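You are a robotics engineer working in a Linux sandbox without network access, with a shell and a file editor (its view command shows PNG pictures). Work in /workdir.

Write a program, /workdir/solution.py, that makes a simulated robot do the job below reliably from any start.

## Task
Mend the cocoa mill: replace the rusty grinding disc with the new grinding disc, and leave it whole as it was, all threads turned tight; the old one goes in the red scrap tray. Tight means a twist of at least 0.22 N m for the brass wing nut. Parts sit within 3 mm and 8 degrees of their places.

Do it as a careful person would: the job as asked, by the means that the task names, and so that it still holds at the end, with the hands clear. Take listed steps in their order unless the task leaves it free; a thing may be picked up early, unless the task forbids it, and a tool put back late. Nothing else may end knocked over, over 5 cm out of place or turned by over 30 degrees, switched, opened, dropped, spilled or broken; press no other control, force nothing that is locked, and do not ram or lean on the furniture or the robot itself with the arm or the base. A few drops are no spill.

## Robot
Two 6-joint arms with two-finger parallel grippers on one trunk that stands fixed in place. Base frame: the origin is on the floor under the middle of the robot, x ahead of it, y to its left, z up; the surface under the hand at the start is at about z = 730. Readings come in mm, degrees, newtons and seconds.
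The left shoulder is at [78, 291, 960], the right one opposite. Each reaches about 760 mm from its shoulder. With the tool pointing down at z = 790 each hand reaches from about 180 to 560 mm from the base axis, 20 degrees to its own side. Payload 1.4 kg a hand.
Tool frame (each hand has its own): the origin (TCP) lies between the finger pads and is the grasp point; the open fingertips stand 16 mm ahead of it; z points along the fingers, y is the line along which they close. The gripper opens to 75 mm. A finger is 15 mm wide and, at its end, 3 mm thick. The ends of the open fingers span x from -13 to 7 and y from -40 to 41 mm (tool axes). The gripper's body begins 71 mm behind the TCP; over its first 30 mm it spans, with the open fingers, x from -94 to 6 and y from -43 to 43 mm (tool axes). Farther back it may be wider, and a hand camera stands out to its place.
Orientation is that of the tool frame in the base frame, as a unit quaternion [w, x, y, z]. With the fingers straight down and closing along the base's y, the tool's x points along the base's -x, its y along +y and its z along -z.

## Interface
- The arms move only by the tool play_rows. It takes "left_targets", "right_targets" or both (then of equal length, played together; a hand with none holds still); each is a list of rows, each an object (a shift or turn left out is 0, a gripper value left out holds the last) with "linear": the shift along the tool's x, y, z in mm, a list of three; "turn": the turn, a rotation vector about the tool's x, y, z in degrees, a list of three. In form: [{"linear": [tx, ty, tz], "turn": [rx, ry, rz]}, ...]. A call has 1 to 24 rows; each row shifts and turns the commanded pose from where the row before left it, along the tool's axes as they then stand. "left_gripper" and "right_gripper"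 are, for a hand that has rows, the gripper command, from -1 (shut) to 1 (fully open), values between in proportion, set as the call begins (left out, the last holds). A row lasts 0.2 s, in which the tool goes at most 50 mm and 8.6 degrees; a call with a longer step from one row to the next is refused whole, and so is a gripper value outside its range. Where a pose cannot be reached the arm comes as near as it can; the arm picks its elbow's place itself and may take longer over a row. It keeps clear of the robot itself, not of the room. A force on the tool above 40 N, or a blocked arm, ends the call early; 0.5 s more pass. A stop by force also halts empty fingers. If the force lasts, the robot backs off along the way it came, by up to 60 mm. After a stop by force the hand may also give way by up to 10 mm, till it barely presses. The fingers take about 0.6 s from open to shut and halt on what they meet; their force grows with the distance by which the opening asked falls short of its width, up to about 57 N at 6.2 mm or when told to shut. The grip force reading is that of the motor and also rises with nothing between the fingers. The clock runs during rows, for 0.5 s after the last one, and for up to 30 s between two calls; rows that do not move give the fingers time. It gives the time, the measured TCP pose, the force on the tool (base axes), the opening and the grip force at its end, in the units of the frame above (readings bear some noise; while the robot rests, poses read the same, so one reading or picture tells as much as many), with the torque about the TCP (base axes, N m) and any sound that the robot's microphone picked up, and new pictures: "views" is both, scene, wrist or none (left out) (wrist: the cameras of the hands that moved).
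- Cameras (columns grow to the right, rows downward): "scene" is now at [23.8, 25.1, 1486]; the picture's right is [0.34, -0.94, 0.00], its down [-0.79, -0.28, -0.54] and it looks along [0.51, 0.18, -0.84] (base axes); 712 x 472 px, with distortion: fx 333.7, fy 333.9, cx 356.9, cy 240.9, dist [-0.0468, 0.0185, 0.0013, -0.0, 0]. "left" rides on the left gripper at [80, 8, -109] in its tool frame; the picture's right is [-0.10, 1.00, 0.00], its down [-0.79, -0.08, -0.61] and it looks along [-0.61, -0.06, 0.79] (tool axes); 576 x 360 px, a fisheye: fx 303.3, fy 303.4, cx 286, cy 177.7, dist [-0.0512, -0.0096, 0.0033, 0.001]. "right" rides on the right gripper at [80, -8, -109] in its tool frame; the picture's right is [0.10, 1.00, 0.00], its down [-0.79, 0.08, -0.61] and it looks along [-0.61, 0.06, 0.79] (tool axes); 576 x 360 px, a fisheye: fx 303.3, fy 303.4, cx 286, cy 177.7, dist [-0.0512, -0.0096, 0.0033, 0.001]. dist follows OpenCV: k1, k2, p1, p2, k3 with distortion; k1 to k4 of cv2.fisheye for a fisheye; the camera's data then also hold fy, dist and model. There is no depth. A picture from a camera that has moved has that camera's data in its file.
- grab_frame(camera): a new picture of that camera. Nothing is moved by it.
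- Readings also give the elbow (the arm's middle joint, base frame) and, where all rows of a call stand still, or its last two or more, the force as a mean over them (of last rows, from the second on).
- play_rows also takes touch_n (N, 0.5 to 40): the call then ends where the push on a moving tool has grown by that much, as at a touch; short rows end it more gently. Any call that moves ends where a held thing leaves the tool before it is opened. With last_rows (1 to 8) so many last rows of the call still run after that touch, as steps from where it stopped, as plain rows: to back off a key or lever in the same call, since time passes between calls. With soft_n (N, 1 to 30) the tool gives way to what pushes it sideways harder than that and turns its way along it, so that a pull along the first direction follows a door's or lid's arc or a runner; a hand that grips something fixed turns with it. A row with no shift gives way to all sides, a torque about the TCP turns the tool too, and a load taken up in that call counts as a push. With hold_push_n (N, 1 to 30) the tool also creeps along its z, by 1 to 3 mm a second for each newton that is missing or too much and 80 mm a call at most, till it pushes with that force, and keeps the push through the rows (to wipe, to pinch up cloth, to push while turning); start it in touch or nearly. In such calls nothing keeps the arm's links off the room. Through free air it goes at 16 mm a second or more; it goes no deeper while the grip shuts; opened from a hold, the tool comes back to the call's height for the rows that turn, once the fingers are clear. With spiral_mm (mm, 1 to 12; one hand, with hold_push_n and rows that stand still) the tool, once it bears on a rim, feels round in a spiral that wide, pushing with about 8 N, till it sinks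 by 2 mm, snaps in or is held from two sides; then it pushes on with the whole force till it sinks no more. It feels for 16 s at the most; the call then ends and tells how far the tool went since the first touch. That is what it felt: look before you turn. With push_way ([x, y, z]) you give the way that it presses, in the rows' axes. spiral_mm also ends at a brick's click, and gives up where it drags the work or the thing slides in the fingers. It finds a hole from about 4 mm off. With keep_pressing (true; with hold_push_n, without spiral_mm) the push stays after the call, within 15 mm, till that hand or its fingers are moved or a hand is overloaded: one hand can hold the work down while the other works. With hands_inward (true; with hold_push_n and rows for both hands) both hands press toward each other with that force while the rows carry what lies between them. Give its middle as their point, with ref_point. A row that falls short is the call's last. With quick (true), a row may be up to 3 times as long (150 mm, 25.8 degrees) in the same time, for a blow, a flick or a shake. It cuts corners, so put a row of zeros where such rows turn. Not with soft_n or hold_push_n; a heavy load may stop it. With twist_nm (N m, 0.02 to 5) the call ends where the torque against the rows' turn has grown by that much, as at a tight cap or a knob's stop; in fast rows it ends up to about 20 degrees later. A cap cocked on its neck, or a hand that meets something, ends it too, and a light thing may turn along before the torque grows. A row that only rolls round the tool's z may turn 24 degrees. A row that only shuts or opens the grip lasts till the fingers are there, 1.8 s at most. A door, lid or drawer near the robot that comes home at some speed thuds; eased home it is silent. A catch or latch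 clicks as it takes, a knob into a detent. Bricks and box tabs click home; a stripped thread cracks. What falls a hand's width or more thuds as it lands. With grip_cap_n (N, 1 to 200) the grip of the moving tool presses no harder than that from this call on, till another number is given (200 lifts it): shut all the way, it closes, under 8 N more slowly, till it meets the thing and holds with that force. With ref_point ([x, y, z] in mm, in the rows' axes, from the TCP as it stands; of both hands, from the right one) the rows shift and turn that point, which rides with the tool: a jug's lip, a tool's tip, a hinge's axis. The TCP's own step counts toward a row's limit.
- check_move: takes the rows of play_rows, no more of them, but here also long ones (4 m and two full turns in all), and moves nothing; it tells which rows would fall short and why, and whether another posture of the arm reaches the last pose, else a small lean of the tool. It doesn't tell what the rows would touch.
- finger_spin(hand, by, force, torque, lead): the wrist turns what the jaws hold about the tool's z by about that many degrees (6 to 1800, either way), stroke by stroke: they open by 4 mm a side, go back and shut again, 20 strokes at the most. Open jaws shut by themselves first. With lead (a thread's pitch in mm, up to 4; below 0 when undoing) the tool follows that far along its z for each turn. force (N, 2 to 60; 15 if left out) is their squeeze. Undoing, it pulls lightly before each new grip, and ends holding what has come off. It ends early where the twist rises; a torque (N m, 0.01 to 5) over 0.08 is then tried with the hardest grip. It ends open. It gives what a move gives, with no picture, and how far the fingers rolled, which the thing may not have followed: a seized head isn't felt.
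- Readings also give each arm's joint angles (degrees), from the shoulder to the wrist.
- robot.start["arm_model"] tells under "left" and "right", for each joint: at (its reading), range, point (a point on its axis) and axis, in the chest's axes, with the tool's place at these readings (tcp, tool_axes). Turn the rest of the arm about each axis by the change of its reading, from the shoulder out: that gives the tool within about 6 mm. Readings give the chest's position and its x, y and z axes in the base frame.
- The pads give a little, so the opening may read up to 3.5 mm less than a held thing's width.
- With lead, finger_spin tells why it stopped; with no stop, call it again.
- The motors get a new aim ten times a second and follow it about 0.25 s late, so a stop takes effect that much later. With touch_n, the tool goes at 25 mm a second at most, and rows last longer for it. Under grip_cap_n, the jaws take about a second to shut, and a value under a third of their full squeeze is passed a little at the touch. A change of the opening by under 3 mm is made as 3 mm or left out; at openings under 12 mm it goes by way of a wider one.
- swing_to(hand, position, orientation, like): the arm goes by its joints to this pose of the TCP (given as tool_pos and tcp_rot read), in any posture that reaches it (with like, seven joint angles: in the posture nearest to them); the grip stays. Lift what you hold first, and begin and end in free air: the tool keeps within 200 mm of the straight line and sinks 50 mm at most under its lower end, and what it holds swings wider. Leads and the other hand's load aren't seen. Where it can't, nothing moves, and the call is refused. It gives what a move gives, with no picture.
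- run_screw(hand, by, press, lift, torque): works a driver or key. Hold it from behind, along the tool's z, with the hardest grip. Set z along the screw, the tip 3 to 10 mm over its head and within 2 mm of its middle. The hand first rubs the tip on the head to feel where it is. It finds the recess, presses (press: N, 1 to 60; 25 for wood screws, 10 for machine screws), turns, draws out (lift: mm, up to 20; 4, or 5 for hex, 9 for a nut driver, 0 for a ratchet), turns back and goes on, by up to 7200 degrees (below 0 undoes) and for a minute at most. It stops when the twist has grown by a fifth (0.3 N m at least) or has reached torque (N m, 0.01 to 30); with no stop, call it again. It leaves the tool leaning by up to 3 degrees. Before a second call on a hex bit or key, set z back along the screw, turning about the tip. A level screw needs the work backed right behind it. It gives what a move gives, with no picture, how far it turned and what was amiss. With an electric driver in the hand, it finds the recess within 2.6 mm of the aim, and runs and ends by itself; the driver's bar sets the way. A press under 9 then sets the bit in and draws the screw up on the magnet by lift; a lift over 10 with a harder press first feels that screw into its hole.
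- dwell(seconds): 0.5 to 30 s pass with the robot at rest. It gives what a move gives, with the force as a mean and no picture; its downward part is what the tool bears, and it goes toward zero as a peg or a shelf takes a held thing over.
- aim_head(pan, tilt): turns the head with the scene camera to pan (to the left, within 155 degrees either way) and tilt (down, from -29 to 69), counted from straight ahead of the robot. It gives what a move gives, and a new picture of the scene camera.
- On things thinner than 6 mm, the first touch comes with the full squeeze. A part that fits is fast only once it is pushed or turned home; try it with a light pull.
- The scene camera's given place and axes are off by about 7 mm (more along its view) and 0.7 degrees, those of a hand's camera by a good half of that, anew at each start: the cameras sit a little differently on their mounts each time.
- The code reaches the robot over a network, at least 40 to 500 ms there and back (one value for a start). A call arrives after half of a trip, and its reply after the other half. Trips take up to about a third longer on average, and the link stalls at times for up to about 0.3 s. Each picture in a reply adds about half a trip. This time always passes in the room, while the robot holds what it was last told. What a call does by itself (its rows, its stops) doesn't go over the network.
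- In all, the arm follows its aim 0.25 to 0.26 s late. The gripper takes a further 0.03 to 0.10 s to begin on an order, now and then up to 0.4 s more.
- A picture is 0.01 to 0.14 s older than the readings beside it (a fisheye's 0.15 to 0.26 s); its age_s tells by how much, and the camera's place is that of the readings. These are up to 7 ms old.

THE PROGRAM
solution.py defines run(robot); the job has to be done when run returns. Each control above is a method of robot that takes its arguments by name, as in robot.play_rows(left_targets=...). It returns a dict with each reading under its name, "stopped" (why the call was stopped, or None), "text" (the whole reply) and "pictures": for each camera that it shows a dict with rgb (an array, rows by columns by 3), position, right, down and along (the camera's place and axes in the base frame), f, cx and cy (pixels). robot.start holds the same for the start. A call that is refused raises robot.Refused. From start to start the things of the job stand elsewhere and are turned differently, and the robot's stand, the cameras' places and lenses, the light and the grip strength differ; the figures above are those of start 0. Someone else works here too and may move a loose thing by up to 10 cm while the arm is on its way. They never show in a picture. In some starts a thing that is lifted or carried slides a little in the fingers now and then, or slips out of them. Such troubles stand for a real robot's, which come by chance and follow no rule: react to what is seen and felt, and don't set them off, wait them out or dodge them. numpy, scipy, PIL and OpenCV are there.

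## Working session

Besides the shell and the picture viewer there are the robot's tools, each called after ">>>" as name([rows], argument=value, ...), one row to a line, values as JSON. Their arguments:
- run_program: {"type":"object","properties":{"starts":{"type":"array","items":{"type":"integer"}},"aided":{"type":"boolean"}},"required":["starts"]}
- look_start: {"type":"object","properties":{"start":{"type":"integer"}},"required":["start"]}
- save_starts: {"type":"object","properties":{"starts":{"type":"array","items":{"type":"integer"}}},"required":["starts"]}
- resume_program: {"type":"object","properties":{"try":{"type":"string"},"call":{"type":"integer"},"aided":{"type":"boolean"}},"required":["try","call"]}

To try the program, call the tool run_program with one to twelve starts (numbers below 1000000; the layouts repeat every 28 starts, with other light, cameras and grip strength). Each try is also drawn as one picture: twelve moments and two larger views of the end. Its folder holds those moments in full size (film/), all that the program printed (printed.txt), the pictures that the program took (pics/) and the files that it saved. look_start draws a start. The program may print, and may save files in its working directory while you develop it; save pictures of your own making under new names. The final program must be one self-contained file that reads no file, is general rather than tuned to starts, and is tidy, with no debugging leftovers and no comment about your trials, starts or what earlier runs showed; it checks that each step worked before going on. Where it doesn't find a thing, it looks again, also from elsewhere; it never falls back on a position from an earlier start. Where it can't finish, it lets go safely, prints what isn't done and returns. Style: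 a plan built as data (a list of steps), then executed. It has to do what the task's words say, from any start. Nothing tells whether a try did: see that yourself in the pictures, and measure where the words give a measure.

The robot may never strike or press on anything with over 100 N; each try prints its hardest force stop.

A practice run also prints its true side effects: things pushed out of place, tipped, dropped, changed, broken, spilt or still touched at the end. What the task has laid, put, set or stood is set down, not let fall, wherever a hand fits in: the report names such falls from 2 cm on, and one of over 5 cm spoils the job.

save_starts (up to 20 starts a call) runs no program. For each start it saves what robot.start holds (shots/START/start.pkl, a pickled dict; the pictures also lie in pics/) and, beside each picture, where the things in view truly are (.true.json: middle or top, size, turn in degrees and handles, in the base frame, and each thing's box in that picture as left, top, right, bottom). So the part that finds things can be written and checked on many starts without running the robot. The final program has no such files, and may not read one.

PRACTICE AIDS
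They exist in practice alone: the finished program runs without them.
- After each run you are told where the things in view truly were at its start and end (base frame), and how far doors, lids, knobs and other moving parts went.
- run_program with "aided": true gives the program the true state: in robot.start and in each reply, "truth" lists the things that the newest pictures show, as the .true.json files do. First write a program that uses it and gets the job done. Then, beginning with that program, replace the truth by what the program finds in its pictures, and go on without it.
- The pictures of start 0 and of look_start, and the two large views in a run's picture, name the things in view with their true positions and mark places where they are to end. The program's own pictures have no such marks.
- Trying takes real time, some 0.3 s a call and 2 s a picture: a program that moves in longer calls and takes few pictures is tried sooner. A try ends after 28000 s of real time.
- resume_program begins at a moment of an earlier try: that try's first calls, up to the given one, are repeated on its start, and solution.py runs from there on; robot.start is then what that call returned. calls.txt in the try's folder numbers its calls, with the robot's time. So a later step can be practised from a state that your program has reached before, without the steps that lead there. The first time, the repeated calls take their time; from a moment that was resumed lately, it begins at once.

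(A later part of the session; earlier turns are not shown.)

```bash
cd /workdir && cat src/f_arm.py src/g_view.py
```

```text
DOWN = np.diag([-1.0, 1.0, -1.0])
PINCH = np.array([-3.0, 0.0, 6.0])   # the point between the pads, near their ends, where things are held
FINGERTIP = np.array([[5.7, 0.0, 14.6], [-6.3, 0.0, 14.6]])   # its two corners
FULL_OPENING = 75.0
STIFFNESS = np.array([1.4, 1.4, 1.4, 0.17, 0.17, 0.17])   # of the joints, N m per degree
LOWERING = np.array([0, 1, 1, -1, 0, 0])   # the way in which the joints turn as the hand comes down


def hand_at(point, yaw, lean=10.0):
    """The tool's pose with the pinch at a point, the camera looking toward yaw and the fingers leaning that way."""
    R = rot((0, 0, yaw)) @ rot((0, -lean, 0)) @ DOWN
    return pose(np.asarray(point) - R @ PINCH, R)


def raised(T, height):
    return pose(UP * height) @ T


def over(T, height):
    """The tool's pose drawn back upward, square to the line along which it closes."""
    return pose(height * unit(UP - T[:3, 1] * T[2, 1])) @ T


def turned(T, centre, angle):
    """The pose after a turn about the upright through centre."""
    return pose(centre, (0, 0, angle)) @ pose(-np.asarray(centre)) @ T


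def heading(T):
    """The yaw of a tool's pose, as in hand_at, or of a part's pose."""
    return np.degrees(np.arctan2(-T[0, 1], T[1, 1]))


class Trouble(Exception):
    """A step went wrong."""


class Arm:
    """One arm. Poses are true ones: the motors' offsets, friction and sag are made up for here."""

    def __init__(self, robot, side):
        self.robot, self.side = robot, side
        self.chain = Chain(robot.start, side)
        self.friction = np.array([0.35, 1.1, 1.1, 0.7, 0.55, 0.7])   # degrees by which a moving joint trails
        self.offsets, self.bias, self.lead = np.zeros((3, 6))
        self.holds, self.load, self.hold_seen = None, 0.0, False
        self.checked = None     # the pose at which a picture last showed where the hand is
        self.idle_twists = []   # what the wrist's torque read while it turned a loose nut
        self.take(robot.start)
        self.aim, self.goal = self.read, self.pose
        picture = robot.start["pictures"][side]
        self.lens = Lens(picture)
        self.lensdata = np.r_[self.lens.focal, self.lens.centre, self.lens.dist]  #dev
        self.mount = search(Photo(picture, self.lens), fingers(self.width), inv(camera_pose(picture)) @ self.read,
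                            doubt(np.eye(4), (2.5, 2.5, 4.5), 0.25)).pose

    def take(self, reply):
        """Note the readings of a reply."""
        w, x, y, z = reply[self.side + "_tcp_rot"]
        self.read = pose(reply[self.side + "_tool_pos"], Rotation.from_quat([x, y, z, w]).as_matrix())
        self.motors = self.chain.solve(self.read, np.array(reply[self.side + "_joint angles"])[Chain.USED])[0]
        self.width = reply[self.side + "_width"]
        self.force = np.array(reply[self.side + "_contact_force"])
        self.torque = np.array(reply[self.side + "_wrist_torque"])

    @property
    def pose(self):
        return self.chain.forward(self.motors + self.offsets)[0]

    @property
    def pinch(self):
        return apply(self.pose, PINCH)

    @property
    def miss(self):
        """How far the pinch is from where it was last sent."""
        return self.pinch - apply(self.goal, PINCH)

    def seen_at(self, T):
        """Take T for the tool's true pose."""
        miss = self.goal @ inv(self.pose)
        self.offsets = self.chain.solve(T, self.motors + self.offsets)[0] - self.motors
        self.goal, self.checked = miss @ self.pose, T

    def unsure(self):
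        """A measure of how far the pose may be off; it grows with the way since the last picture."""
        if self.checked is None:
            return 1.8
        way = inv(self.checked) @ self.pose
        return min(1.0, 0.5 + np.linalg.norm(way[:3, 3]) / 200 + np.linalg.norm(rotvec(way[:3, :3])) / 200)

    def bearing(self, point):
        return np.degrees(np.arctan2(*(point[:2] - self.chain.base[:2])[::-1]))

    def swivel(self, T):
        """How far the hand is turned from looking away from the shoulder."""
        return wrap(heading(T) - self.bearing(apply(T, PINCH)))

    def room(self, T):
        """How many degrees the joints would stay within their limits at this pose."""
        turn = self.chain.axes[0, 2]
        q, margin = self.chain.solve(T, [turn * self.bearing(T[:3, 3]), 35, 80, 60, 90, -turn * self.swivel(T)])
        return min(margin, (q[2] - 20) / 2)

    def rows(self, aims):
        steps = [inv(a) @ b for a, b in zip([self.aim, *aims], aims)]
        return {self.side + "_targets": [{"linear": s[:3, 3].tolist(), "turn": rotvec(s[:3, :3]).tolist()}
                                         for s in steps]}

    def reaches(self, poses):
        """Whether the robot itself finds the way through these poses free."""
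        try:
            return "short" not in self.robot.check_move(**self.rows(poses))["text"]
        except self.robot.Refused:
            return False

    def play(self, aims, opening=None, **options):
        """Send the motors' aims as rows; a stop or a fall short of them is trouble."""
        aims = self.within_row_limits(aims, 3 if options.get("quick") else 1)
        if opening is not None:
            options[self.side + "_gripper"] = 2 * opening / FULL_OPENING - 1
        for first in range(0, len(aims), 24):
            reply = self.robot.play_rows(**self.rows(aims[first:first + 24]), **options)
            self.aim = aims[:first + 24][-1]
            self.take(reply)
            if reply["stopped"] or "out of reach" in reply["text"]:
                self.aim, self.goal, self.lead = self.read, self.pose, np.zeros(6)
                raise Trouble(reply["stopped"] or "the arm could not reach a pose")

    def within_row_limits(self, aims, scale):
        out = []
        for last, aim in zip([self.aim, *aims], aims):
            shift, spin = aim[:3, 3] - last[:3, 3], rotvec(aim[:3, :3] @ last[:3, :3].T)
            n = int(max(np.linalg.norm(shift) / 48, np.linalg.norm(spin) / 8.4) / scale) + 1
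            out += [pose(last[:3, 3] + shift * t, rot(spin * t) @ last[:3, :3]) for t in np.arange(1, n + 1) / n]
        return out

    def aim_for(self, q, lead):
        """The motors' aims that bring the joints to q, with the load, when they arrive from the side of lead."""
        T, points, axes = self.chain.forward(q)
        sag = np.cross(axes, apply(T, PINCH) - points)[:, 2] / 1000 * self.load / STIFFNESS
        return q - self.offsets + self.bias + sag + lead * self.friction

    def move(self, *poses, pace=25.0, turn_pace=7.0, rest=1, free=True, **options):
        """Carry the pinch along straight lines through the poses; in free air, learn how the joints trail."""
        q = self.chain.solve(self.goal, self.motors + self.offsets)[0]
        aims, last, lead, run = [], self.goal, self.lead, np.zeros(6)
        for T in poses:
            a, b, spin = apply(last, PINCH), apply(T, PINCH), rotvec(T[:3, :3] @ last[:3, :3].T)
            n = int(max(np.linalg.norm(b - a) / pace, np.linalg.norm(spin) / turn_pace)) + 1
            for t in np.arange(1, n + 1) / n:
                R = rot(spin * t) @ last[:3, :3]
                ahead, margin = self.chain.solve(pose(a + (b - a) * t - R @ PINCH, R), q)
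                if margin < -8:
                    raise Trouble("a pose is out of reach")
                lead = np.clip(lead + (ahead - q) / 0.2, -1, 1)
                run = np.where(run * (ahead - q) > 0, run, 0) + ahead - q
                q = ahead
                aims.append(self.chain.forward(self.aim_for(q, lead))[0])
            last = T
        self.goal, self.lead = last, lead
        self.play(aims + aims[-1:] * rest, **options)
        if free:
            lack = np.where(np.abs(run) > 1.5, q - self.offsets - self.motors, 0).clip(-1.5, 1.5)
            self.bias = self.bias + 0.4 * lack
            self.friction = (self.friction + 0.15 * lead * lack).clip(0.1, 2.0)

    def trim(self, T, depth=0.0):
        """Back off and come down on a pose anew, aiming off by what was lacking, and go on by depth.

        Every joint arrives from its own side and on the move, so that it trails alike each time."""
        now = self.chain.solve(self.aim, self.motors)[0]
        q = self.chain.solve(self.goal, self.motors + self.offsets)[0]
        self.bias = self.bias + now - self.aim_for(q, self.lead) + 0.7 * (q - self.offsets - self.motors)
        self.goal, self.lead = raised(T, -depth), np.where(LOWERING, LOWERING, np.where(self.lead < 0, -1, 1))
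        q = self.chain.solve(T, q)[0]
        down = self.chain.solve(raised(T, -1), q)[0] - q
        aim, run_up = self.aim_for(q, self.lead), -self.lead * (2 * self.friction + 0.9)
        back = aim - 6 * down + run_up
        path = [np.where(LOWERING, back, now)] * 2 + [back - run_up * t for t in (0, 0, 0.4, 0.8, 1)]
        path += [aim + down * s for s in np.linspace(-4, depth, int(depth / 2) + 3)]
        self.play([self.chain.forward(q)[0] for q in path + path[-1:]])

    def grip(self, opening, rows=4):
        self.play([self.aim] * rows, opening)

    def swing(self, T):
        """Go to a pose in free air; the motors' aim is known exactly afterwards."""
        x, y, z, w = Rotation.from_matrix(T[:3, :3]).as_quat()
        reply = self.robot.swing_to(hand=self.side, position=T[:3, 3].tolist(), orientation=[w, x, y, z],
                                    like=np.insert(self.motors, 2, 0).tolist())
        self.take(reply)
        self.aim = self.read if reply["stopped"] else T
        self.goal, self.bias, self.lead = self.pose, np.zeros(6), np.zeros(6)


CELL = 3.0
GRID = np.dstack(np.meshgrid(np.arange(60, 780, CELL), np.arange(-560, 560, CELL), indexing="ij"))
TINTS = np.array([tint for name, tint in TINT.items() if name != "finger"])


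def cells(points):
    """The rows and columns of the top view in which the points lie."""
    index = np.round((points[..., :2] - GRID[0, 0]) / CELL).astype(int).clip(0, np.array(GRID.shape[:2]) - 1)
    return index[..., 0], index[..., 1]


def on_table(xy, height=0.0):
    return np.concatenate([xy, np.full((*np.shape(xy)[:-1], 1), TABLE_Z + height)], -1)


def balanced(tint, on_top):
    """Tints against steel, by the table's colour, which prevails among those that on_top marks."""
    known = tint[on_top]
    table = np.median(known[known[:, 0] <= np.percentile(known[:, 0], 30)], 0)
    for _ in range(3):
        apart = np.linalg.norm(known - table, axis=1)
        table = known[apart <= max(0.1, apart.min())].mean(0)
    return tint - table + TINT["table"][1:]


def likeness(tint):
    """The share that each of the materials has in explaining each tint."""
    like = np.exp(-np.linalg.norm(tint[..., None, :] - TINTS[:, 1:], axis=-1) / 0.05)
    return (like / like.sum(-1, keepdims=True)).astype(np.float32)


class View:
    """A picture, with what is known of where it was taken from: world carries the base frame into the camera's."""

    def __init__(self, picture, lens, world, ways, hand=()):
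        self.photo, self.lens = Photo(picture, lens), lens
        self.world, self.ways, self.hand = world, ways, list(hand)

    def scene(self, things):
        return self.hand + [(thing.solids, self.world @ thing.pose) for thing in things]

    def fit(self, solids, T, shift=0.0, turn=0.0, among=()):
        """The best fit of a body near the pose T; it may be off by shift and turn, along and about its own axes."""
        own = doubt(self.world @ T, shift, turn)
        ways = np.hstack([self.ways, own[:, np.abs(own).any(0)]])
        return search(self.photo, solids, self.world @ T, ways, self.scene(among))

    def accept(self, fit):
        """Correct the view by a fit and return the body's pose."""
        self.world = nudged(self.world, self.ways @ fit.z[:6])
        left, modes = np.linalg.eigh(fit.covariance[:6, :6])
        self.ways = self.ways @ modes * np.sqrt(np.clip(4 * left, 0, 1))
        return inv(self.world) @ fit.pose

    def top(self, height=0.0, among=()):
        """The picture's tints as from above, against steel, and where neither the hand nor a known thing hides them."""
        P = apply(self.world, on_table(GRID, height))
        pixels = self.lens.project(P)
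        shown = self.lens.shows(pixels) & (unit(P)[..., 2] > 0.55) & (inv(self.world)[2, 3] - TABLE_Z
                                                                       > 0.35 * np.linalg.norm(P, axis=-1))
        shown[shown] = cast(self.scene(among), unit(P[shown]))[2] < 0
        return balanced(self.photo.sample(self.photo.features, pixels)[..., 1:], shown), shown

    def candidates(self, solids, poses, radius, among=(), count=3):
        """Shift each of the poses over the table, by up to radius, to where the body's colours fit best."""
        height = min(np.ptp(apply(poses[0], np.vstack([s.corners for s in solids]))[:, 2]) / 2, 14)
        tint, shown = self.top(height, among)
        like = likeness(tint) * shown[..., None]
        size = max(np.linalg.norm(s.corners, axis=1).max() for s in solids) + 20
        steps = np.arange(-int(size / CELL), int(size / CELL) + 1) * CELL
        patch = np.dstack(np.meshgrid(steps, steps, indexing="ij"))
        found = []
        for T in poses:
            rays = unit(apply(self.world, on_table(patch + T[:2, 3], height))).reshape(-1, 3)
            _, seen, body = cast([(solids, self.world @ T)], rays)
            seen, body = seen.reshape(*patch.shape[:2], 3), (body == 0).reshape(patch.shape[:2])
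            rim = ndimage.binary_dilation(body, iterations=3) & ~ndimage.binary_dilation(body)
            score = 0
            for k, material in enumerate(TINTS):
                weight = 0.65 * (body & (seen == material).all(-1)) / body.sum() if k else 0.35 * rim / rim.sum()
                if weight.any():
                    score = score + cv2.filter2D(like[..., k], -1, weight, borderType=cv2.BORDER_CONSTANT)
            score = score * (np.linalg.norm(GRID - T[:2, 3], axis=-1) < radius)
            for _ in range(2):
                best = np.unravel_index(score.argmax(), score.shape)
                found.append((score[best], pose((*GRID[best], T[2, 3]), T[:3, :3])))
                score[np.linalg.norm(GRID - GRID[best], axis=-1) < 30] = 0
        return sorted(found, key=lambda item: -item[0])[:count]


class Traces:
    """Where a view shows the colour of a missing thing, though something else should be there."""

    def __init__(self, view, thing, among, bare, top):
        self.view, self.thing, self.among, self.top = view, thing, among, top
        lens, camera = view.lens, inv(view.world)
        shape = (lens.height, lens.width)
        depth, tint, body = (a.reshape(shape + a.shape[1:]) for a in cast(view.scene(among), lens.rays().reshape(-1, 3)))
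        self.eye, self.rays = camera[:3, 3], lens.rays() @ camera[:3, :3].T
        self.depth = np.minimum(depth, (self.eye[2] - TABLE_Z) / np.maximum(-self.rays[..., 2], 0.01))
        self.points = self.eye + self.rays * self.depth[..., None]
        shown = (self.rays[..., 2] < -0.3) & (view.photo.rgb.max(2) > 14) & ~ndimage.binary_dilation(
            tint[..., 0] < 0, iterations=4)
        like = likeness(balanced(view.photo.features[..., 1:], shown & (body < 0)))
        expected = (like * (tint[..., None, :] == TINTS).all(-1)).sum(-1)
        gain = like[..., (TINTS == thing.solids[0].tint).all(1).argmax()] - expected
        plain = (body >= 0) | bare[cells(self.points)]
        self.gain = (np.where(plain | (gain < 0), gain, 0.15 * gain) * shown).astype(np.float32)

    def blobs(self, near, radius, count):
        """The pixels in the middle of the strongest traces within radius of a point."""
        sigma = self.view.lens.focal[0] * self.thing.size / 3 / np.linalg.norm(on_table(near[:2]) - self.eye)
        strength = cv2.GaussianBlur(np.maximum(self.gain, 0), (0, 0), sigma)
        strength *= np.linalg.norm(self.points[..., :2] - near[:2], axis=-1) < radius
        rows, columns = np.nonzero((strength == ndimage.maximum_filter(strength, int(3 * sigma))) & (strength > 0.03))
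        return [(rows[k], columns[k]) for k in np.argsort(-strength[rows, columns])[:count]]

    def landings(self, R, ray):
        """Poses with the thing's middle on a ray: where it first meets something, and where it meets the table."""
        points = (self.thing.points[::2] - self.thing.middle) @ R.T
        heights = TABLE_Z - points[:, 2].min() + np.arange(0, 100, 3)
        middles = self.eye + np.outer((heights - self.eye[2]) / min(ray[2], -0.1), ray)
        moved = middles[:, None] + points
        blocked = np.flatnonzero((self.top[cells(moved)] > moved[..., 2] + 3).any(1))
        first = blocked.max(initial=0)
        return [pose(middles[k] - R @ self.thing.middle, R) for k in {0, first * (first > 2)}]

    def cover(self, T, slack=0):
        """The traces that the thing covers at a pose, if shifted by up to slack pixels: their sum, share and shift."""
        lens, seen = self.view.lens, self.view.world @ T
        mask = np.zeros(self.gain.shape, np.uint8)
        for solid in self.thing.solids:
            corners = np.round(4 * lens.project(apply(seen, solid.corners))).astype(np.int32)
            cv2.fillConvexPoly(mask, cv2.convexHull(corners), 1, shift=2)
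        x, y, w, h = cv2.boundingRect(mask)
        if w * h == 0:
            return 0.0, 0.0, np.zeros(2)
        left, top = max(x - slack, 0), max(y - slack, 0)
        window = np.s_[top:y + h + slack, left:x + w + slack]
        in_sight = self.depth[window] > np.linalg.norm(apply(seen, self.thing.middle)) - self.thing.size / 2
        sums = cv2.matchTemplate(self.gain[window] * in_sight, mask[y:y + h, x:x + w].astype(np.float32), cv2.TM_CCORR)
        _, best, _, place = cv2.minMaxLoc(sums)
        return best, best / mask.sum(), np.add(place, (left - x, top - y))

    def explain(self, pixels, guesses):
        """The fit that best explains the traces at the pixels, trying every attitude and the guessed poses."""
        view, thing, tried = self.view, self.thing, []
        for pixel, R in itertools.product(pixels, thing.attitudes()):
            slack = int(view.lens.focal[0] * thing.size / self.depth[pixel])
            for T in self.landings(R, self.rays[pixel]):
                total, _, shift = self.cover(T, slack)
                tried.append((total, R, T[2, 3], shift + pixel[::-1]))
        for _, R, z, pixel in sorted(tried, key=lambda item: -item[0])[:16]:
            ray = inv(view.world)[:3, :3] @ view.lens.ray(pixel)
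            guesses = [*guesses, min(self.landings(R, ray), key=lambda T: abs(T[2, 3] - z))]
        fits = [thing.fit_askew(view, T, 2, self.among) for T in guesses]
        covers = [self.cover(inv(view.world) @ fit.pose) for fit in fits]
        most = max(1, *(total for total, _, _ in covers))
        self.table = sorted([(fit.score + 0.5 * c[0] / most, fit.score, c[0], c[1], inv(view.world) @ fit.pose) for fit, c in zip(fits, covers)], key=lambda r: -r[0])  #dev
        fit, (_, share, _) = max(zip(fits, covers), key=lambda item: item[0].score + 0.5 * item[1][0] / most)
        return fit if fit.score + min(0.2, share / 2) > 0.61 else None
```

```bash
cd /workdir && cat src/a_geo.py src/b_cam.py src/c_shape.py src/d_fit.py src/e_models.py src/y_dev.py src/z_dev.py src/x8.py
```

```text
import copy
import itertools

import numpy as np
import cv2
from scipy import ndimage
from scipy.spatial import ConvexHull
from scipy.spatial.transform import Rotation

UP = np.array([0.0, 0.0, 1.0])


def rot(vector):
    """Rotation matrix of a rotation vector in degrees."""
    return cv2.Rodrigues(np.radians(np.asarray(vector, float)))[0]


def rotvec(matrix):
    """Rotation vector in degrees of a rotation matrix."""
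    return Rotation.from_matrix(matrix).as_rotvec(degrees=True)


def pose(position=(0, 0, 0), turn=None):
    T = np.eye(4)
    T[:3, 3] = position
    if turn is not None:
        T[:3, :3] = turn if np.ndim(turn) == 2 else rot(turn)
    return T


def inv(T):
    return pose(-T[:3, :3].T @ T[:3, 3], T[:3, :3].T)


def apply(T, points):
    return np.asarray(points, float) @ T[:3, :3].T + T[:3, 3]


def unit(v):
    return v / np.maximum(np.linalg.norm(v, axis=-1, keepdims=True), 1e-9)


def bend(a, b):
    """The least turn that carries one direction into another."""
    axis = np.cross(a, b)
    return rot(unit(axis) * np.degrees(np.arctan2(np.linalg.norm(axis), np.dot(a, b))))


def slant(direction):
    """The angle between a direction and the upright."""
    return np.degrees(np.arccos(np.clip(unit(direction)[2], -1, 1)))


def wrap(angle, period=360.0):
    return (angle + period / 2) % period - period / 2


class Chain:
    """An arm's kinematics in the base frame."""

    USED = [0, 1, 3, 4, 5, 6]

    def __init__(self, start, side):
        model = start["arm_model"][side]
        chest = pose(start["chest position"], np.array(start["chest axes"]).T)
        self.zero = np.array(model["at"])[self.USED]
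        self.limits = np.array(model["range"])[self.USED]
        self.points = apply(chest, model["point"])[self.USED]
        self.axes = unit((np.array(model["axis"]) @ chest[:3, :3].T)[self.USED])
        axes = Rotation.from_matrix(np.array(model["tool_axes"]).T).as_matrix()
        self.tool = chest @ pose(model["tcp"], axes)
        self.base = self.points[0]

    def forward(self, q):
        """The tool's pose, and each joint's axis and a point on it."""
        T, points, axes = np.eye(4), [], []
        for point, axis, turn in zip(self.points, self.axes, q - self.zero):
            points.append(apply(T, point))
            axes.append(T[:3, :3] @ axis)
            R = rot(axis * turn)
            T = T @ pose(point - R @ point, R)
        return T @ self.tool, np.array(points), np.array(axes)

    def solve(self, T, q=None):
        """Joint angles for a pose, and how many degrees they stay within their limits."""
        q = self.zero.copy() if q is None else np.array(q, float)
        for _ in range(40):
            now, points, axes = self.forward(q)
            miss = np.r_[T[:3, 3] - now[:3, 3], 3 * rotvec(T[:3, :3] @ now[:3, :3].T)]
            if np.abs(miss).max() < 0.05:
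                return q, min((q - self.limits[:, 0]).min(), (self.limits[:, 1] - q).min())
            J = np.vstack([np.radians(np.cross(axes, now[:3, 3] - points).T), 3 * axes.T])
            step = np.linalg.solve(J.T @ J + 0.01 * np.eye(6), J.T @ miss)
            q += step * min(1, 25 / np.abs(step).max())
            q[2] = max(q[2], 15)
        return q, -20 - np.linalg.norm(miss)


class Lens:
    """Projection of a camera: x to the picture's right, y down, z along the view."""

    def __init__(self, picture):
        self.focal = np.array([picture["f"], picture.get("fy", picture["f"])])
        self.centre = np.array([picture["cx"], picture["cy"]])
        self.dist = np.r_[np.asarray(picture.get("dist", []), float), np.zeros(5)]
        self.fisheye = picture.get("model") == "fisheye"
        self.height, self.width = picture["rgb"].shape[:2]
        self._rays = None

    def project(self, P):
        k = self.dist
        if self.fisheye:
            r = np.maximum(np.hypot(P[..., 0], P[..., 1]), 1e-9)
            t = np.minimum(np.arctan2(r, P[..., 2]), 1.5)
            t2 = t * t
            scale = t * (1 + t2 * (k[0] + t2 * (k[1] + t2 * (k[2] + t2 * k[3])))) / r
            return P[..., :2] * scale[..., None] * self.focal + self.centre
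        xy = np.clip(P[..., :2] / np.maximum(P[..., 2:], 1e-6), -2, 2)
        x, y = xy[..., 0], xy[..., 1]
        r2 = x * x + y * y
        g = 1 + r2 * (k[0] + r2 * (k[1] + r2 * k[4]))
        u = x * g + 2 * k[2] * x * y + k[3] * (r2 + 2 * x * x)
        v = y * g + k[2] * (r2 + 2 * y * y) + 2 * k[3] * x * y
        return np.stack([u, v], -1) * self.focal + self.centre

    def ray(self, pixels):
        goal = (np.asarray(pixels, float) - self.centre) / self.focal
        guess = goal.copy()
        for _ in range(8):
            if self.fisheye:
                t = np.maximum(np.linalg.norm(guess, axis=-1, keepdims=True), 1e-9)
                P = np.concatenate([guess * np.sin(t) / t, np.cos(t)], -1)
            else:
                P = np.concatenate([guess, np.ones_like(guess[..., :1])], -1)
            guess += goal - (self.project(P) - self.centre) / self.focal
        return unit(P)

    def rays(self):
        if self._rays is None:
            self._rays = self.ray(np.dstack(np.meshgrid(np.arange(self.width), np.arange(self.height))))
        return self._rays

    def shows(self, pixels, margin=2):
        return ((pixels[..., 0] >= margin) & (pixels[..., 0] <= self.width - 1 - margin)
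                & (pixels[..., 1] >= margin) & (pixels[..., 1] <= self.height - 1 - margin))


def camera_pose(picture):
    axes = np.array([picture["right"], picture["down"], picture["along"]], float).T
    return pose(picture["position"], Rotation.from_matrix(axes).as_matrix())


# How each material looks against steel: lightness where it is sure, log(red / green), log(green / blue).
TINT = {"table": (0, -0.27, 0.07), "steel": (0, 0.0, 0.0), "wood": (0, 0.32, 0.45), "brass": (0, 0.2, 0.9),
        "rust": (0, 0.5, 0.25), "red": (0, 0.95, 0.0), "finger": (-1.5, 0.0, 0.0)}


class Solid:
    """A convex piece of a thing, with points along its edges."""

    def __init__(self, corners, material, bores=(), traced=True):
        corners = np.asarray(corners, float)
        hull = ConvexHull(corners)
        self.corners = corners[hull.vertices]
        self.tint = np.array(TINT[material])
        self.planes = np.unique(hull.equations.round(5), axis=0)
        self.middle = (corners.min(0) + corners.max(0)) / 2
        self.radius = np.linalg.norm(corners - self.middle, axis=1).max()
        rows = []
        for i, face in enumerate(hull.simplices if traced else []):
            for k, j in enumerate(hull.neighbors[i]):
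                a, b = hull.equations[i, :3], hull.equations[j, :3]
                if j > i and a @ b < 0.9999:
                    p, q = corners[np.delete(face, k)]
                    rows += self._along(p, q, a, b, a @ b < 0.75)
        for ring in bores:
            for p, q in zip(ring, np.roll(ring, 1, 0)):
                rows += self._along(p, q, UP, UP, True)
        self.edges = np.array(rows).reshape(-1, 13)

    @staticmethod
    def _along(p, q, a, b, sharp):
        n = int(np.ceil(np.linalg.norm(q - p) / 2.5))
        return [np.r_[p + (q - p) * (i + 0.5) / n, (q - p) / n, a, b, sharp] for i in range(n)]

    def entry(self, eye, rays):
        """How far each ray goes before it enters the piece; infinity if it misses."""
        depth = np.full(len(rays), np.inf)
        to = self.middle - eye
        along = rays @ to
        near = np.flatnonzero(to @ to - along * np.abs(along) < self.radius ** 2)
        rate = rays[near] @ self.planes[:, :3].T
        t = -(self.planes[:, :3] @ eye + self.planes[:, 3]) / np.where(np.abs(rate) < 1e-9, 1e-9, rate)
        enter = np.where(rate < 0, t, -np.inf).max(1)
        hit = (enter < np.where(rate >= 0, t, np.inf).min(1)) & (enter > 0)
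        depth[near[hit]] = enter[hit]
        return depth


def ring(radius, z, y=0.0, sides=36):
    a = np.arange(sides) * 2 * np.pi / sides
    return np.c_[radius * np.cos(a), y + radius * np.sin(a), np.full(sides, z)]


def lathe(profile, material, y=0.0, sides=36, **more):
    return Solid(np.vstack([ring(r, z, y, sides) for r, z in profile]), material, **more)


def box(xs, ys, zs, material, **more):
    return Solid([(x, y, z) for x in xs for y in ys for z in zs], material, **more)


def cast(scene, rays):
    """Depth, tint and number of the first body on each ray from the camera; a scene lists (solids, pose)."""
    depth = np.full(len(rays), np.inf)
    tint = np.tile(TINT["table"], (len(rays), 1))
    body = np.full(len(rays), -1)
    for number, (solids, T) in enumerate(scene):
        eye, turned = inv(T)[:3, 3], rays @ T[:3, :3]
        for solid in solids:
            d = solid.entry(eye, turned)
            first = d < depth
            depth[first], tint[first], body[first] = d[first], solid.tint, number
    return depth, tint, body


class Outline:
    """The edges of a body that a camera would see."""

    def __init__(self, lens, solids, T, others=()):
        edges = np.vstack([s.edges for s in solids])
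        sight = inv(T)[:3, 3] - edges[:, :3]
        front_a, front_b = (sight * edges[:, 6:9]).sum(1) > 0, (sight * edges[:, 9:12]).sum(1) > 0
        edges = edges[(front_a != front_b) | (front_a & front_b & (edges[:, 12] > 0))]
        P = apply(T, edges[:, :3])
        pixels = lens.project(P)
        step = lens.project(P + edges[:, 3:6] @ T[:3, :3].T * 0.1) - pixels
        normals = unit(step[:, ::-1] * [1, -1])
        scene = [(solids, T), *others]
        seen = lens.shows(pixels, 3) & (cast(scene, unit(P))[0] > np.linalg.norm(P, axis=1) - 0.6)
        seen = np.flatnonzero(seen)
        before, behind = (cast(scene, lens.ray(pixels[seen] + s * normals[seen]))[1] for s in (-1.5, 1.5))
        dark = np.array([before[:, 0], behind[:, 0]]) < 0
        clear = dark.sum(0) == (solids[0].tint[0] < 0)
        seen, self.contrast = seen[clear], (behind - before)[clear]
        self.points, self.pixels, self.normals = edges[seen, :3], pixels[seen], normals[seen]
        self.weights = np.minimum(np.linalg.norm(step[seen], axis=1) * 10 / 4, 1)

    def __len__(self):
        return len(self.points)


class Photo:
    """A picture, made ready for finding edges."""

    def __init__(self, picture, lens):
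        self.lens = lens
        self.rgb = cv2.GaussianBlur(picture["rgb"].astype(np.float32), (0, 0), 0.7)
        log = np.log(self.rgb + 10)
        light = np.log(self.rgb.mean(2) + 10)
        self.tint = np.dstack([log[..., 0] - log[..., 1], log[..., 1] - log[..., 2]])
        self.features = np.dstack([light, cv2.GaussianBlur(self.tint, (0, 0), 0.6)])
        self._slopes = {}

    def slopes(self, blur):
        if blur not in self._slopes:
            smooth = cv2.GaussianBlur(self.features, (0, 0), blur) * (1 + blur / 2) if blur else self.features
            self._slopes[blur] = [cv2.Sobel(smooth, -1, *d) / 8 for d in ((1, 0), (0, 1))]
        return self._slopes[blur]

    @staticmethod
    def sample(image, pixels):
        return cv2.remap(image, pixels.astype(np.float32), None, cv2.INTER_LINEAR)

    def evidence(self, outline, pixels, blur=0):
        """From 0 to 1, how much each of the pixels (edge points by trials) looks like its edge."""
        gx, gy = (self.sample(g, pixels) for g in self.slopes(blur))
        nx, ny = (outline.normals[:, k, None, None].astype(np.float32) for k in (0, 1))
        across, along = gx * nx + gy * ny, gy * nx - gx * ny
        way = unit(outline.contrast).astype(np.float32)[:, None]
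        light = np.abs(across[..., 0])
        tinted = 1.2 * (across * way).sum(-1) + 0.35 * light
        plain = 0.8 * light + 0.5 * np.hypot(across[..., 1], across[..., 2])
        e = np.where(np.linalg.norm(outline.contrast, axis=1)[:, None] > 0.2, tinted, plain)
        e = np.maximum(e - 0.5 * np.sqrt((along * along).sum(-1)), 0)
        return e / (e + 0.04)

    def score(self, outline):
        if len(outline) < 8:
            return 0.0
        return float(np.average(self.evidence(outline, outline.pixels[:, None])[:, 0], weights=outline.weights))

    def match(self, outline, reach):
        """For each edge point the offset to the best edge nearby, and the trust in it."""
        offsets = np.arange(-2 * reach - 2, 2 * reach + 2.1, 0.5)
        pixels = outline.pixels[:, None] + offsets[:, None] * outline.normals[:, None]
        e = self.evidence(outline, pixels)
        line = self.sample(self.rgb, pixels) ** 0.75
        steep = np.zeros_like(e)
        steep[:, 2:-2] = np.linalg.norm(line[:, 4:] - line[:, :-4], axis=-1)
        peak = (steep >= np.roll(steep, 1, 1)) & (steep > np.roll(steep, -1, 1))
        peak[:, :3] = peak[:, -3:] = False
        best = np.argmax(peak * e * np.exp(-0.5 * (offsets / reach) ** 2), 1).clip(1, len(offsets) - 2)
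        i = np.arange(len(best))
        a, b, c = (steep[i, best + k] for k in (-1, 0, 1))
        fine = 0.25 * (a - c) / np.minimum(a - 2 * b + c, -1e-6)
        return offsets[best] + fine.clip(-0.5, 0.5), (peak * e)[i, best] ** 2 * outline.weights


def doubt(T, shift, turn):
    """The ways in which a pose may be off: columns of (shift, turn about the camera), one sigma each.

    shift (mm) and turn (degrees) are given along and about the axes of the frame T."""
    shifts = T[:3, :3] * shift
    turns = T[:3, :3] * np.radians(turn)
    return np.block([[shifts, np.cross(T[:3, 3], turns.T).T], [np.zeros((3, 3)), turns]])


def nudged(T, twist):
    """The pose after a screw motion."""
    v, w = twist[:3], twist[3:]
    wv = np.cross(w, v)
    return pose(v + wv / 2 + np.cross(w, wv) / 6, np.degrees(w)) @ T


def pixel_rates(lens, P, ways):
    """How the pixels of the points move with each of the ways: points by 2 by ways."""
    motion = ways[:3].T[None] + np.cross(ways[3:].T[None], P[:, None])
    return ((lens.project(P[:, None] + 0.01 * motion) - lens.project(P)[:, None]) * 100).transpose(0, 2, 1)


class Fit:
    """The pose of a body in the camera's frame, drawn onto the edges of a photo."""

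    def __init__(self, photo, solids, guess, ways, others=(), z=None, reaches=(4, 3, 2, 1.5, 1.2, 1.2)):
        z = np.zeros(ways.shape[1]) if z is None else z.copy()
        self.score, self.length, self.pose, self.z = 0.0, 0.0, guess, z
        for reach in reaches:
            T = nudged(guess, ways @ z)
            outline = Outline(photo.lens, solids, T, others)
            if len(outline) < 12:
                return
            offset, trust = photo.match(outline, reach)
            J = np.einsum("ni,nik->nk", outline.normals, pixel_rates(photo.lens, apply(T, outline.points), ways))
            step = np.zeros(len(z))
            for _ in range(5):
                w = 2 * trust / (1 + ((offset - J @ step) / (0.7 * reach)) ** 2) ** 2 / max(1, reach / 2)
                H = (J.T * w) @ J + np.eye(len(z))
                step = np.linalg.solve(H, (J.T * w) @ offset - z)
            z += step
        self.pose = nudged(guess, ways @ z)
        self.outline = Outline(photo.lens, solids, self.pose, others)
        self.score, self.length = photo.score(self.outline), self.outline.weights.sum()
        self.covariance = np.linalg.inv(H)

    @property
    def merit(self):
        return self.score - 0.002 * self.z @ self.z


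def search(photo, solids, guess, ways, others=(), tries=4):
    """The best fit within three sigmas of the guess."""
    outline = Outline(photo.lens, solids, guess, others)
    if len(outline) < 12:
        return Fit(photo, solids, guess, ways, others)
    J = pixel_rates(photo.lens, apply(guess, outline.points), ways)
    across = np.einsum("ni,nik->nk", outline.normals, J)
    power, modes = np.linalg.eigh((across.T * outline.weights) @ across / outline.weights.sum())
    spread, modes = np.sqrt(np.maximum(power[::-1], 0)), modes[:, ::-1]
    pitch = 1.5
    while np.prod(2 * np.floor(3 * spread / pitch) + 1) > 6000:
        pitch *= 1.1
    axes = [np.arange(-np.floor(3 * s / pitch), np.floor(3 * s / pitch) + 1) * pitch / max(s, 1e-6) for s in spread]
    grid = np.stack(np.meshgrid(*axes), -1).reshape(-1, len(axes))
    grid = grid[(grid ** 2).sum(1) <= 11] @ modes.T
    blur = float(np.clip(round(pitch * 0.8), 1, 4))
    merit = np.concatenate([
        outline.weights @ photo.evidence(outline, outline.pixels[:, None] + (J @ part.T).transpose(0, 2, 1), blur)
        for part in np.array_split(grid, 1 + len(grid) // 500)])
    merit = merit / outline.weights.sum() - 0.002 * (grid ** 2).sum(1)
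    fits = []
    while len(fits) < tries and merit.max() > -1:
        z = grid[merit.argmax()]
        fits.append(Fit(photo, solids, guess, ways, others, z))
        merit[np.linalg.norm((grid - z) @ modes * spread, axis=1) < 2.1 * pitch] = -2
    return max(fits, key=lambda fit: fit.merit)


# The parts, each in its own frame: millimetres, z up, the origin in the middle of its foot.
TABLE_Z = 730.0
STUD_Y, STUD_TOP, POST_TOP, BAR_TOP, STONE_TOP, SPINDLE_TOP, TRAY_FLOOR = 64.0, 97.0, 66.0, 89.0, 46.0, 60.0, 4.0


def wing(side):
    a = np.arange(16) * np.pi / 8
    edge = [(7, 3), (7, 11), *zip(15.2 + 6.1 * np.cos(a), 17 + 6.1 * np.sin(a))]
    return Solid([(x, side * y, z) for x in (-2.1, 2.1) for y, z in edge], "brass")


def disc_of(material):
    return [lathe([(45, 0), (45, 5.5)], material, sides=72), lathe([(15, 5.5), (15, 24)], material)]


def squares(sections, material, rounding=0.0):
    """A solid through squares, each given by its half width and height."""
    arc = np.radians([0, 30, 60, 90])
    return Solid([(a * (half - rounding * (1 - np.cos(t))), b * (half - rounding * (1 - np.sin(t))), z)
                  for half, z in sections for a in (1, -1) for b in (1, -1) for t in arc], material)


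NUT = [lathe([(9, 0), (9, 11)], "brass", bores=[ring(4.2, 11, sides=16)]), wing(1), wing(-1)]
TRAY_SHELL = [squares([(61, 0), (62, 21)], "red", rounding=8)]
TRAY = [box((-61, 61), (-61, 61), (0, TRAY_FLOOR), "red")] + [
    box(*sides, (0, 21), "red") for wall in ((59, 62), (-62, -59)) for sides in ((wall, (-58, 58)), ((-58, 58), wall))]
BRIDGE = [box((-11, 11), (-75, 75), (11, 23), "steel", bores=[ring(4.5, 23, y, 16) for y in (STUD_Y, -STUD_Y)]),
          lathe([(11.4, 35.3), (11.4, 46)], "steel"),
          lathe([(7, 23), (7, 35.3)], "steel", sides=12, traced=False)]
MILL = [box((-59.7, 59.7), (-75, 75), (0, 14), "wood"),
        lathe([(28, 14), (47, 39.8), (45, 45.4)], "steel", sides=72),
        squares([(6, 45), (6, 57.3), (3.6, SPINDLE_TOP - 0.5)], "steel"),
        Solid(np.vstack([ring(r, x, sides=24)[:, ::-1] + 21.3 * UP for r, x in ((10.8, 40), (19.3, 84))]), "steel")]
for _y in (STUD_Y, -STUD_Y):
    BRIDGE += [lathe([(9.5, 0), (9.5, 11)], "steel", _y)]
    MILL += [box((-12, 12), np.sign(_y) * np.array([75, 98]), (0, 1.6), "steel"),
             box((-8.5, 8.5), np.sign(_y) * np.array([40, 60]), (26, 38.4), "steel"),
             lathe([(9.4, 23), (9.4, POST_TOP)], "steel", _y),
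             lathe([(3.9, POST_TOP), (3.9, STUD_TOP - 1), (3.1, STUD_TOP)], "steel", _y, sides=24)]


def fingers(width):
    """The gripper in the tool's frame."""
    sections = [(14.6, 5.7, -6.3, 0.1, 2.8), (-9.5, 4.9, -24.5, 0.0, 7.5),
                (-41.0, 6.1, -62.1, 4.4, 19.1), (-57.0, 6.1, -90.0, 4.4, 25.0)]
    solids = []
    for side in (1, -1):
        cuts = [[(x, side * (width / 2 + y), z)
                 for x, y in ((front, inner), (back, inner), (front, outer), (back, min(outer, 8)))]
                for z, front, back, inner, outer in sections]
        solids += [Solid(cuts[k] + cuts[k + 1], "finger", traced=k < 2) for k in range(3)]
    return solids + [box((-94, 7), (-60, 60), (-120, -57), "finger", traced=False)]


def placed(solids, T):
    """Copies of the solids, moved by T."""
    out = [copy.copy(solid) for solid in solids]
    for s in out:
        normals = s.planes[:, :3] @ T[:3, :3].T
        s.planes = np.c_[normals, s.planes[:, 3] - normals @ T[:3, 3]]
        s.middle, s.corners = apply(T, s.middle), apply(T, s.corners)
        turned = s.edges[:, 3:12].reshape(-1, 3) @ T[:3, :3].T
        s.edges = np.c_[apply(T, s.edges[:, :3]), turned.reshape(-1, 9), s.edges[:, 12]]
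    return out

import sys as _sys
VERBOSE, STOP, LAST, SNAP = False, False, 99, None
def _state(o):
    return {k:(v.name if isinstance(v,Thing) else v) for k,v in o.__dict__.items() if isinstance(v,(np.ndarray,float,int,bool,str,type(None),Thing)) or k=='idle_twists'}
def snapshot(job,i):
    import pickle
    b=job.bench
    pickle.dump(dict(i=i,bare=b.bare,arms=[_state(a) for a in b.arms],things=[_state(t) for t in b.things]),open('snap_%d.pkl'%b.robot.n,'wb'))
    print('== step',i,PLAN[i][0],'call',b.robot.n)
def resumed(robot,job):
    return restore(robot,SNAP) if SNAP else (job,0)
def restore(robot,path):
    import pickle,os
    s=pickle.load(open(path,'rb'));now=robot.start
    robot.start=pickle.load(open('/workdir/shots/0/start.pkl','rb'));job=Job(robot);robot.start=now;b=job.bench;b.bare=s['bare']
    robot.n=int(path.split('_')[-1][:-4])
    for t,d in zip(b.things,s['things']): t.__dict__.update({k:v for k,v in d.items() if k in('pose','in_hand','mounted','slack','lost','askew')})
    for a,d in zip(b.arms,s['arms']):
        a.__dict__.update(d);a.holds=[t for t in b.things if t.name==d['holds']][0] if d['holds'] else None
        a.chain=Chain(now,a.side);a.take(now)
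        if 'lensdata' in d: a.lens.focal,a.lens.centre,a.lens.dist=d['lensdata'][:2],d['lensdata'][2:4],d['lensdata'][4:];a.lens._rays=None
    return job,s['i']

def freeze(b):
    return dict(bare=np.packbits(b.bare),things=[_state(t) for t in b.things],widths=[a.width for a in b.arms])


import pickle as _pk, traceback as _tb, time as _tm
np.set_printoptions(precision=1, suppress=True, linewidth=170)
class _Log:
    def __init__(s, robot):
        s._r = robot; s.start = robot.start; s.Refused = robot.Refused
        s._f = open('log.pkl', 'wb'); s.n = 0; s.truth = None; s._put('start', {}, robot.start)
    def _put(s, name, kw, r):
        r = dict(r)
        if r.get('pictures'):
            r['pictures'] = {c: {**p, 'rgb': cv2.imencode('.png', p['rgb'])[1]} for c, p in r['pictures'].items()}
        _pk.dump((s.n, name, kw, r), s._f); s._f.flush()
    def note(s, tag, **kw):
        _pk.dump((s.n, 'note', tag, kw), s._f); s._f.flush()
    def __getattr__(s, name):
        def call(**kw):
            r = getattr(s._r, name)(**kw); s.n += 1; s._put(name, kw, r); s.truth = r.get('truth') or getattr(s, 'truth', None); return r
        return call
_print = print
def print(*a, **k):
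    s = ' '.join(map(str, a))
    with open('dev.txt', 'a') as f: f.write(s + '\n')
    if s.startswith(('Could not', 'Not done', 'The mill')): _print(s[:150])
_run = run
def run(robot):
    _run(_Log(robot))
def right_test(job):
    b,h=job.bench,job.hands
    rng=np.random.default_rng(SEED+int(b.mill.pose[0,3]*100))
    def truth(thing):
        tr=[t for t in b.robot.truth if thing.name.split()[-1] in t['name'] and thing.name[:3] in t['name']+'fir sec']
        return [(t['centre'],t['tilt']) for t in sorted(tr,key=lambda t:np.linalg.norm(t['centre']-thing.pose[:3,3]))[:1]]
    for k,name in enumerate(DROPS):
        thing=[t for t in b.things if t.name.startswith(name)][0]
        if thing.lost or thing.askew: continue
        try:
            arm=h.take(thing,b.free_places)
            a=arm.pinch; tgt=b.at(rng.uniform(-64,64),0)[:3,3] if np.linalg.norm((a-b.mill.pose[:3,3])[:2])>90 else b.place_for(arm,thing,inv(thing.in_hand),b.free_places)[:3,3]
            p=a+(tgt-a)*rng.uniform(*FRAC); p[2]=TABLE_Z+thing.pinch+rng.uniform(*HIGH)
            T=hand_at(p,heading(arm.pose),10);T=pose(p,rng.normal(0,TILT,3))@pose(-p)@T
            b.travel(arm,T);arm.grip(75);h.let_go(arm);thing.lost=True
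        except (Trouble,b.robot.Refused) as t: print('Could not drop',name,t)
        any(succeeds(b.robot,'recover',job.recover) for _ in range(2))
        print('The mill: drop',b.robot.n,name,thing.pose[:3,3],'tilt %.0f pitch %.0f'%(slant(thing.pose[:3,2]),90-slant(thing.pose[:3,1])),truth(thing))
        for _ in range(5):
            if thing.lost or not thing.askew: break
            snapshot(job,STEP)
            succeeds(b.robot,'right it',lambda:h.set_aside(h.take(thing,b.free_places)))
            any(succeeds(b.robot,'recover',job.recover) for _ in range(2))
            print('The mill:   now',b.robot.n,name,thing.pose[:3,3],'tilt %.0f'%slant(thing.pose[:3,2]),truth(thing))
PLAN[STEP:]=[('drop',right_test)]
```

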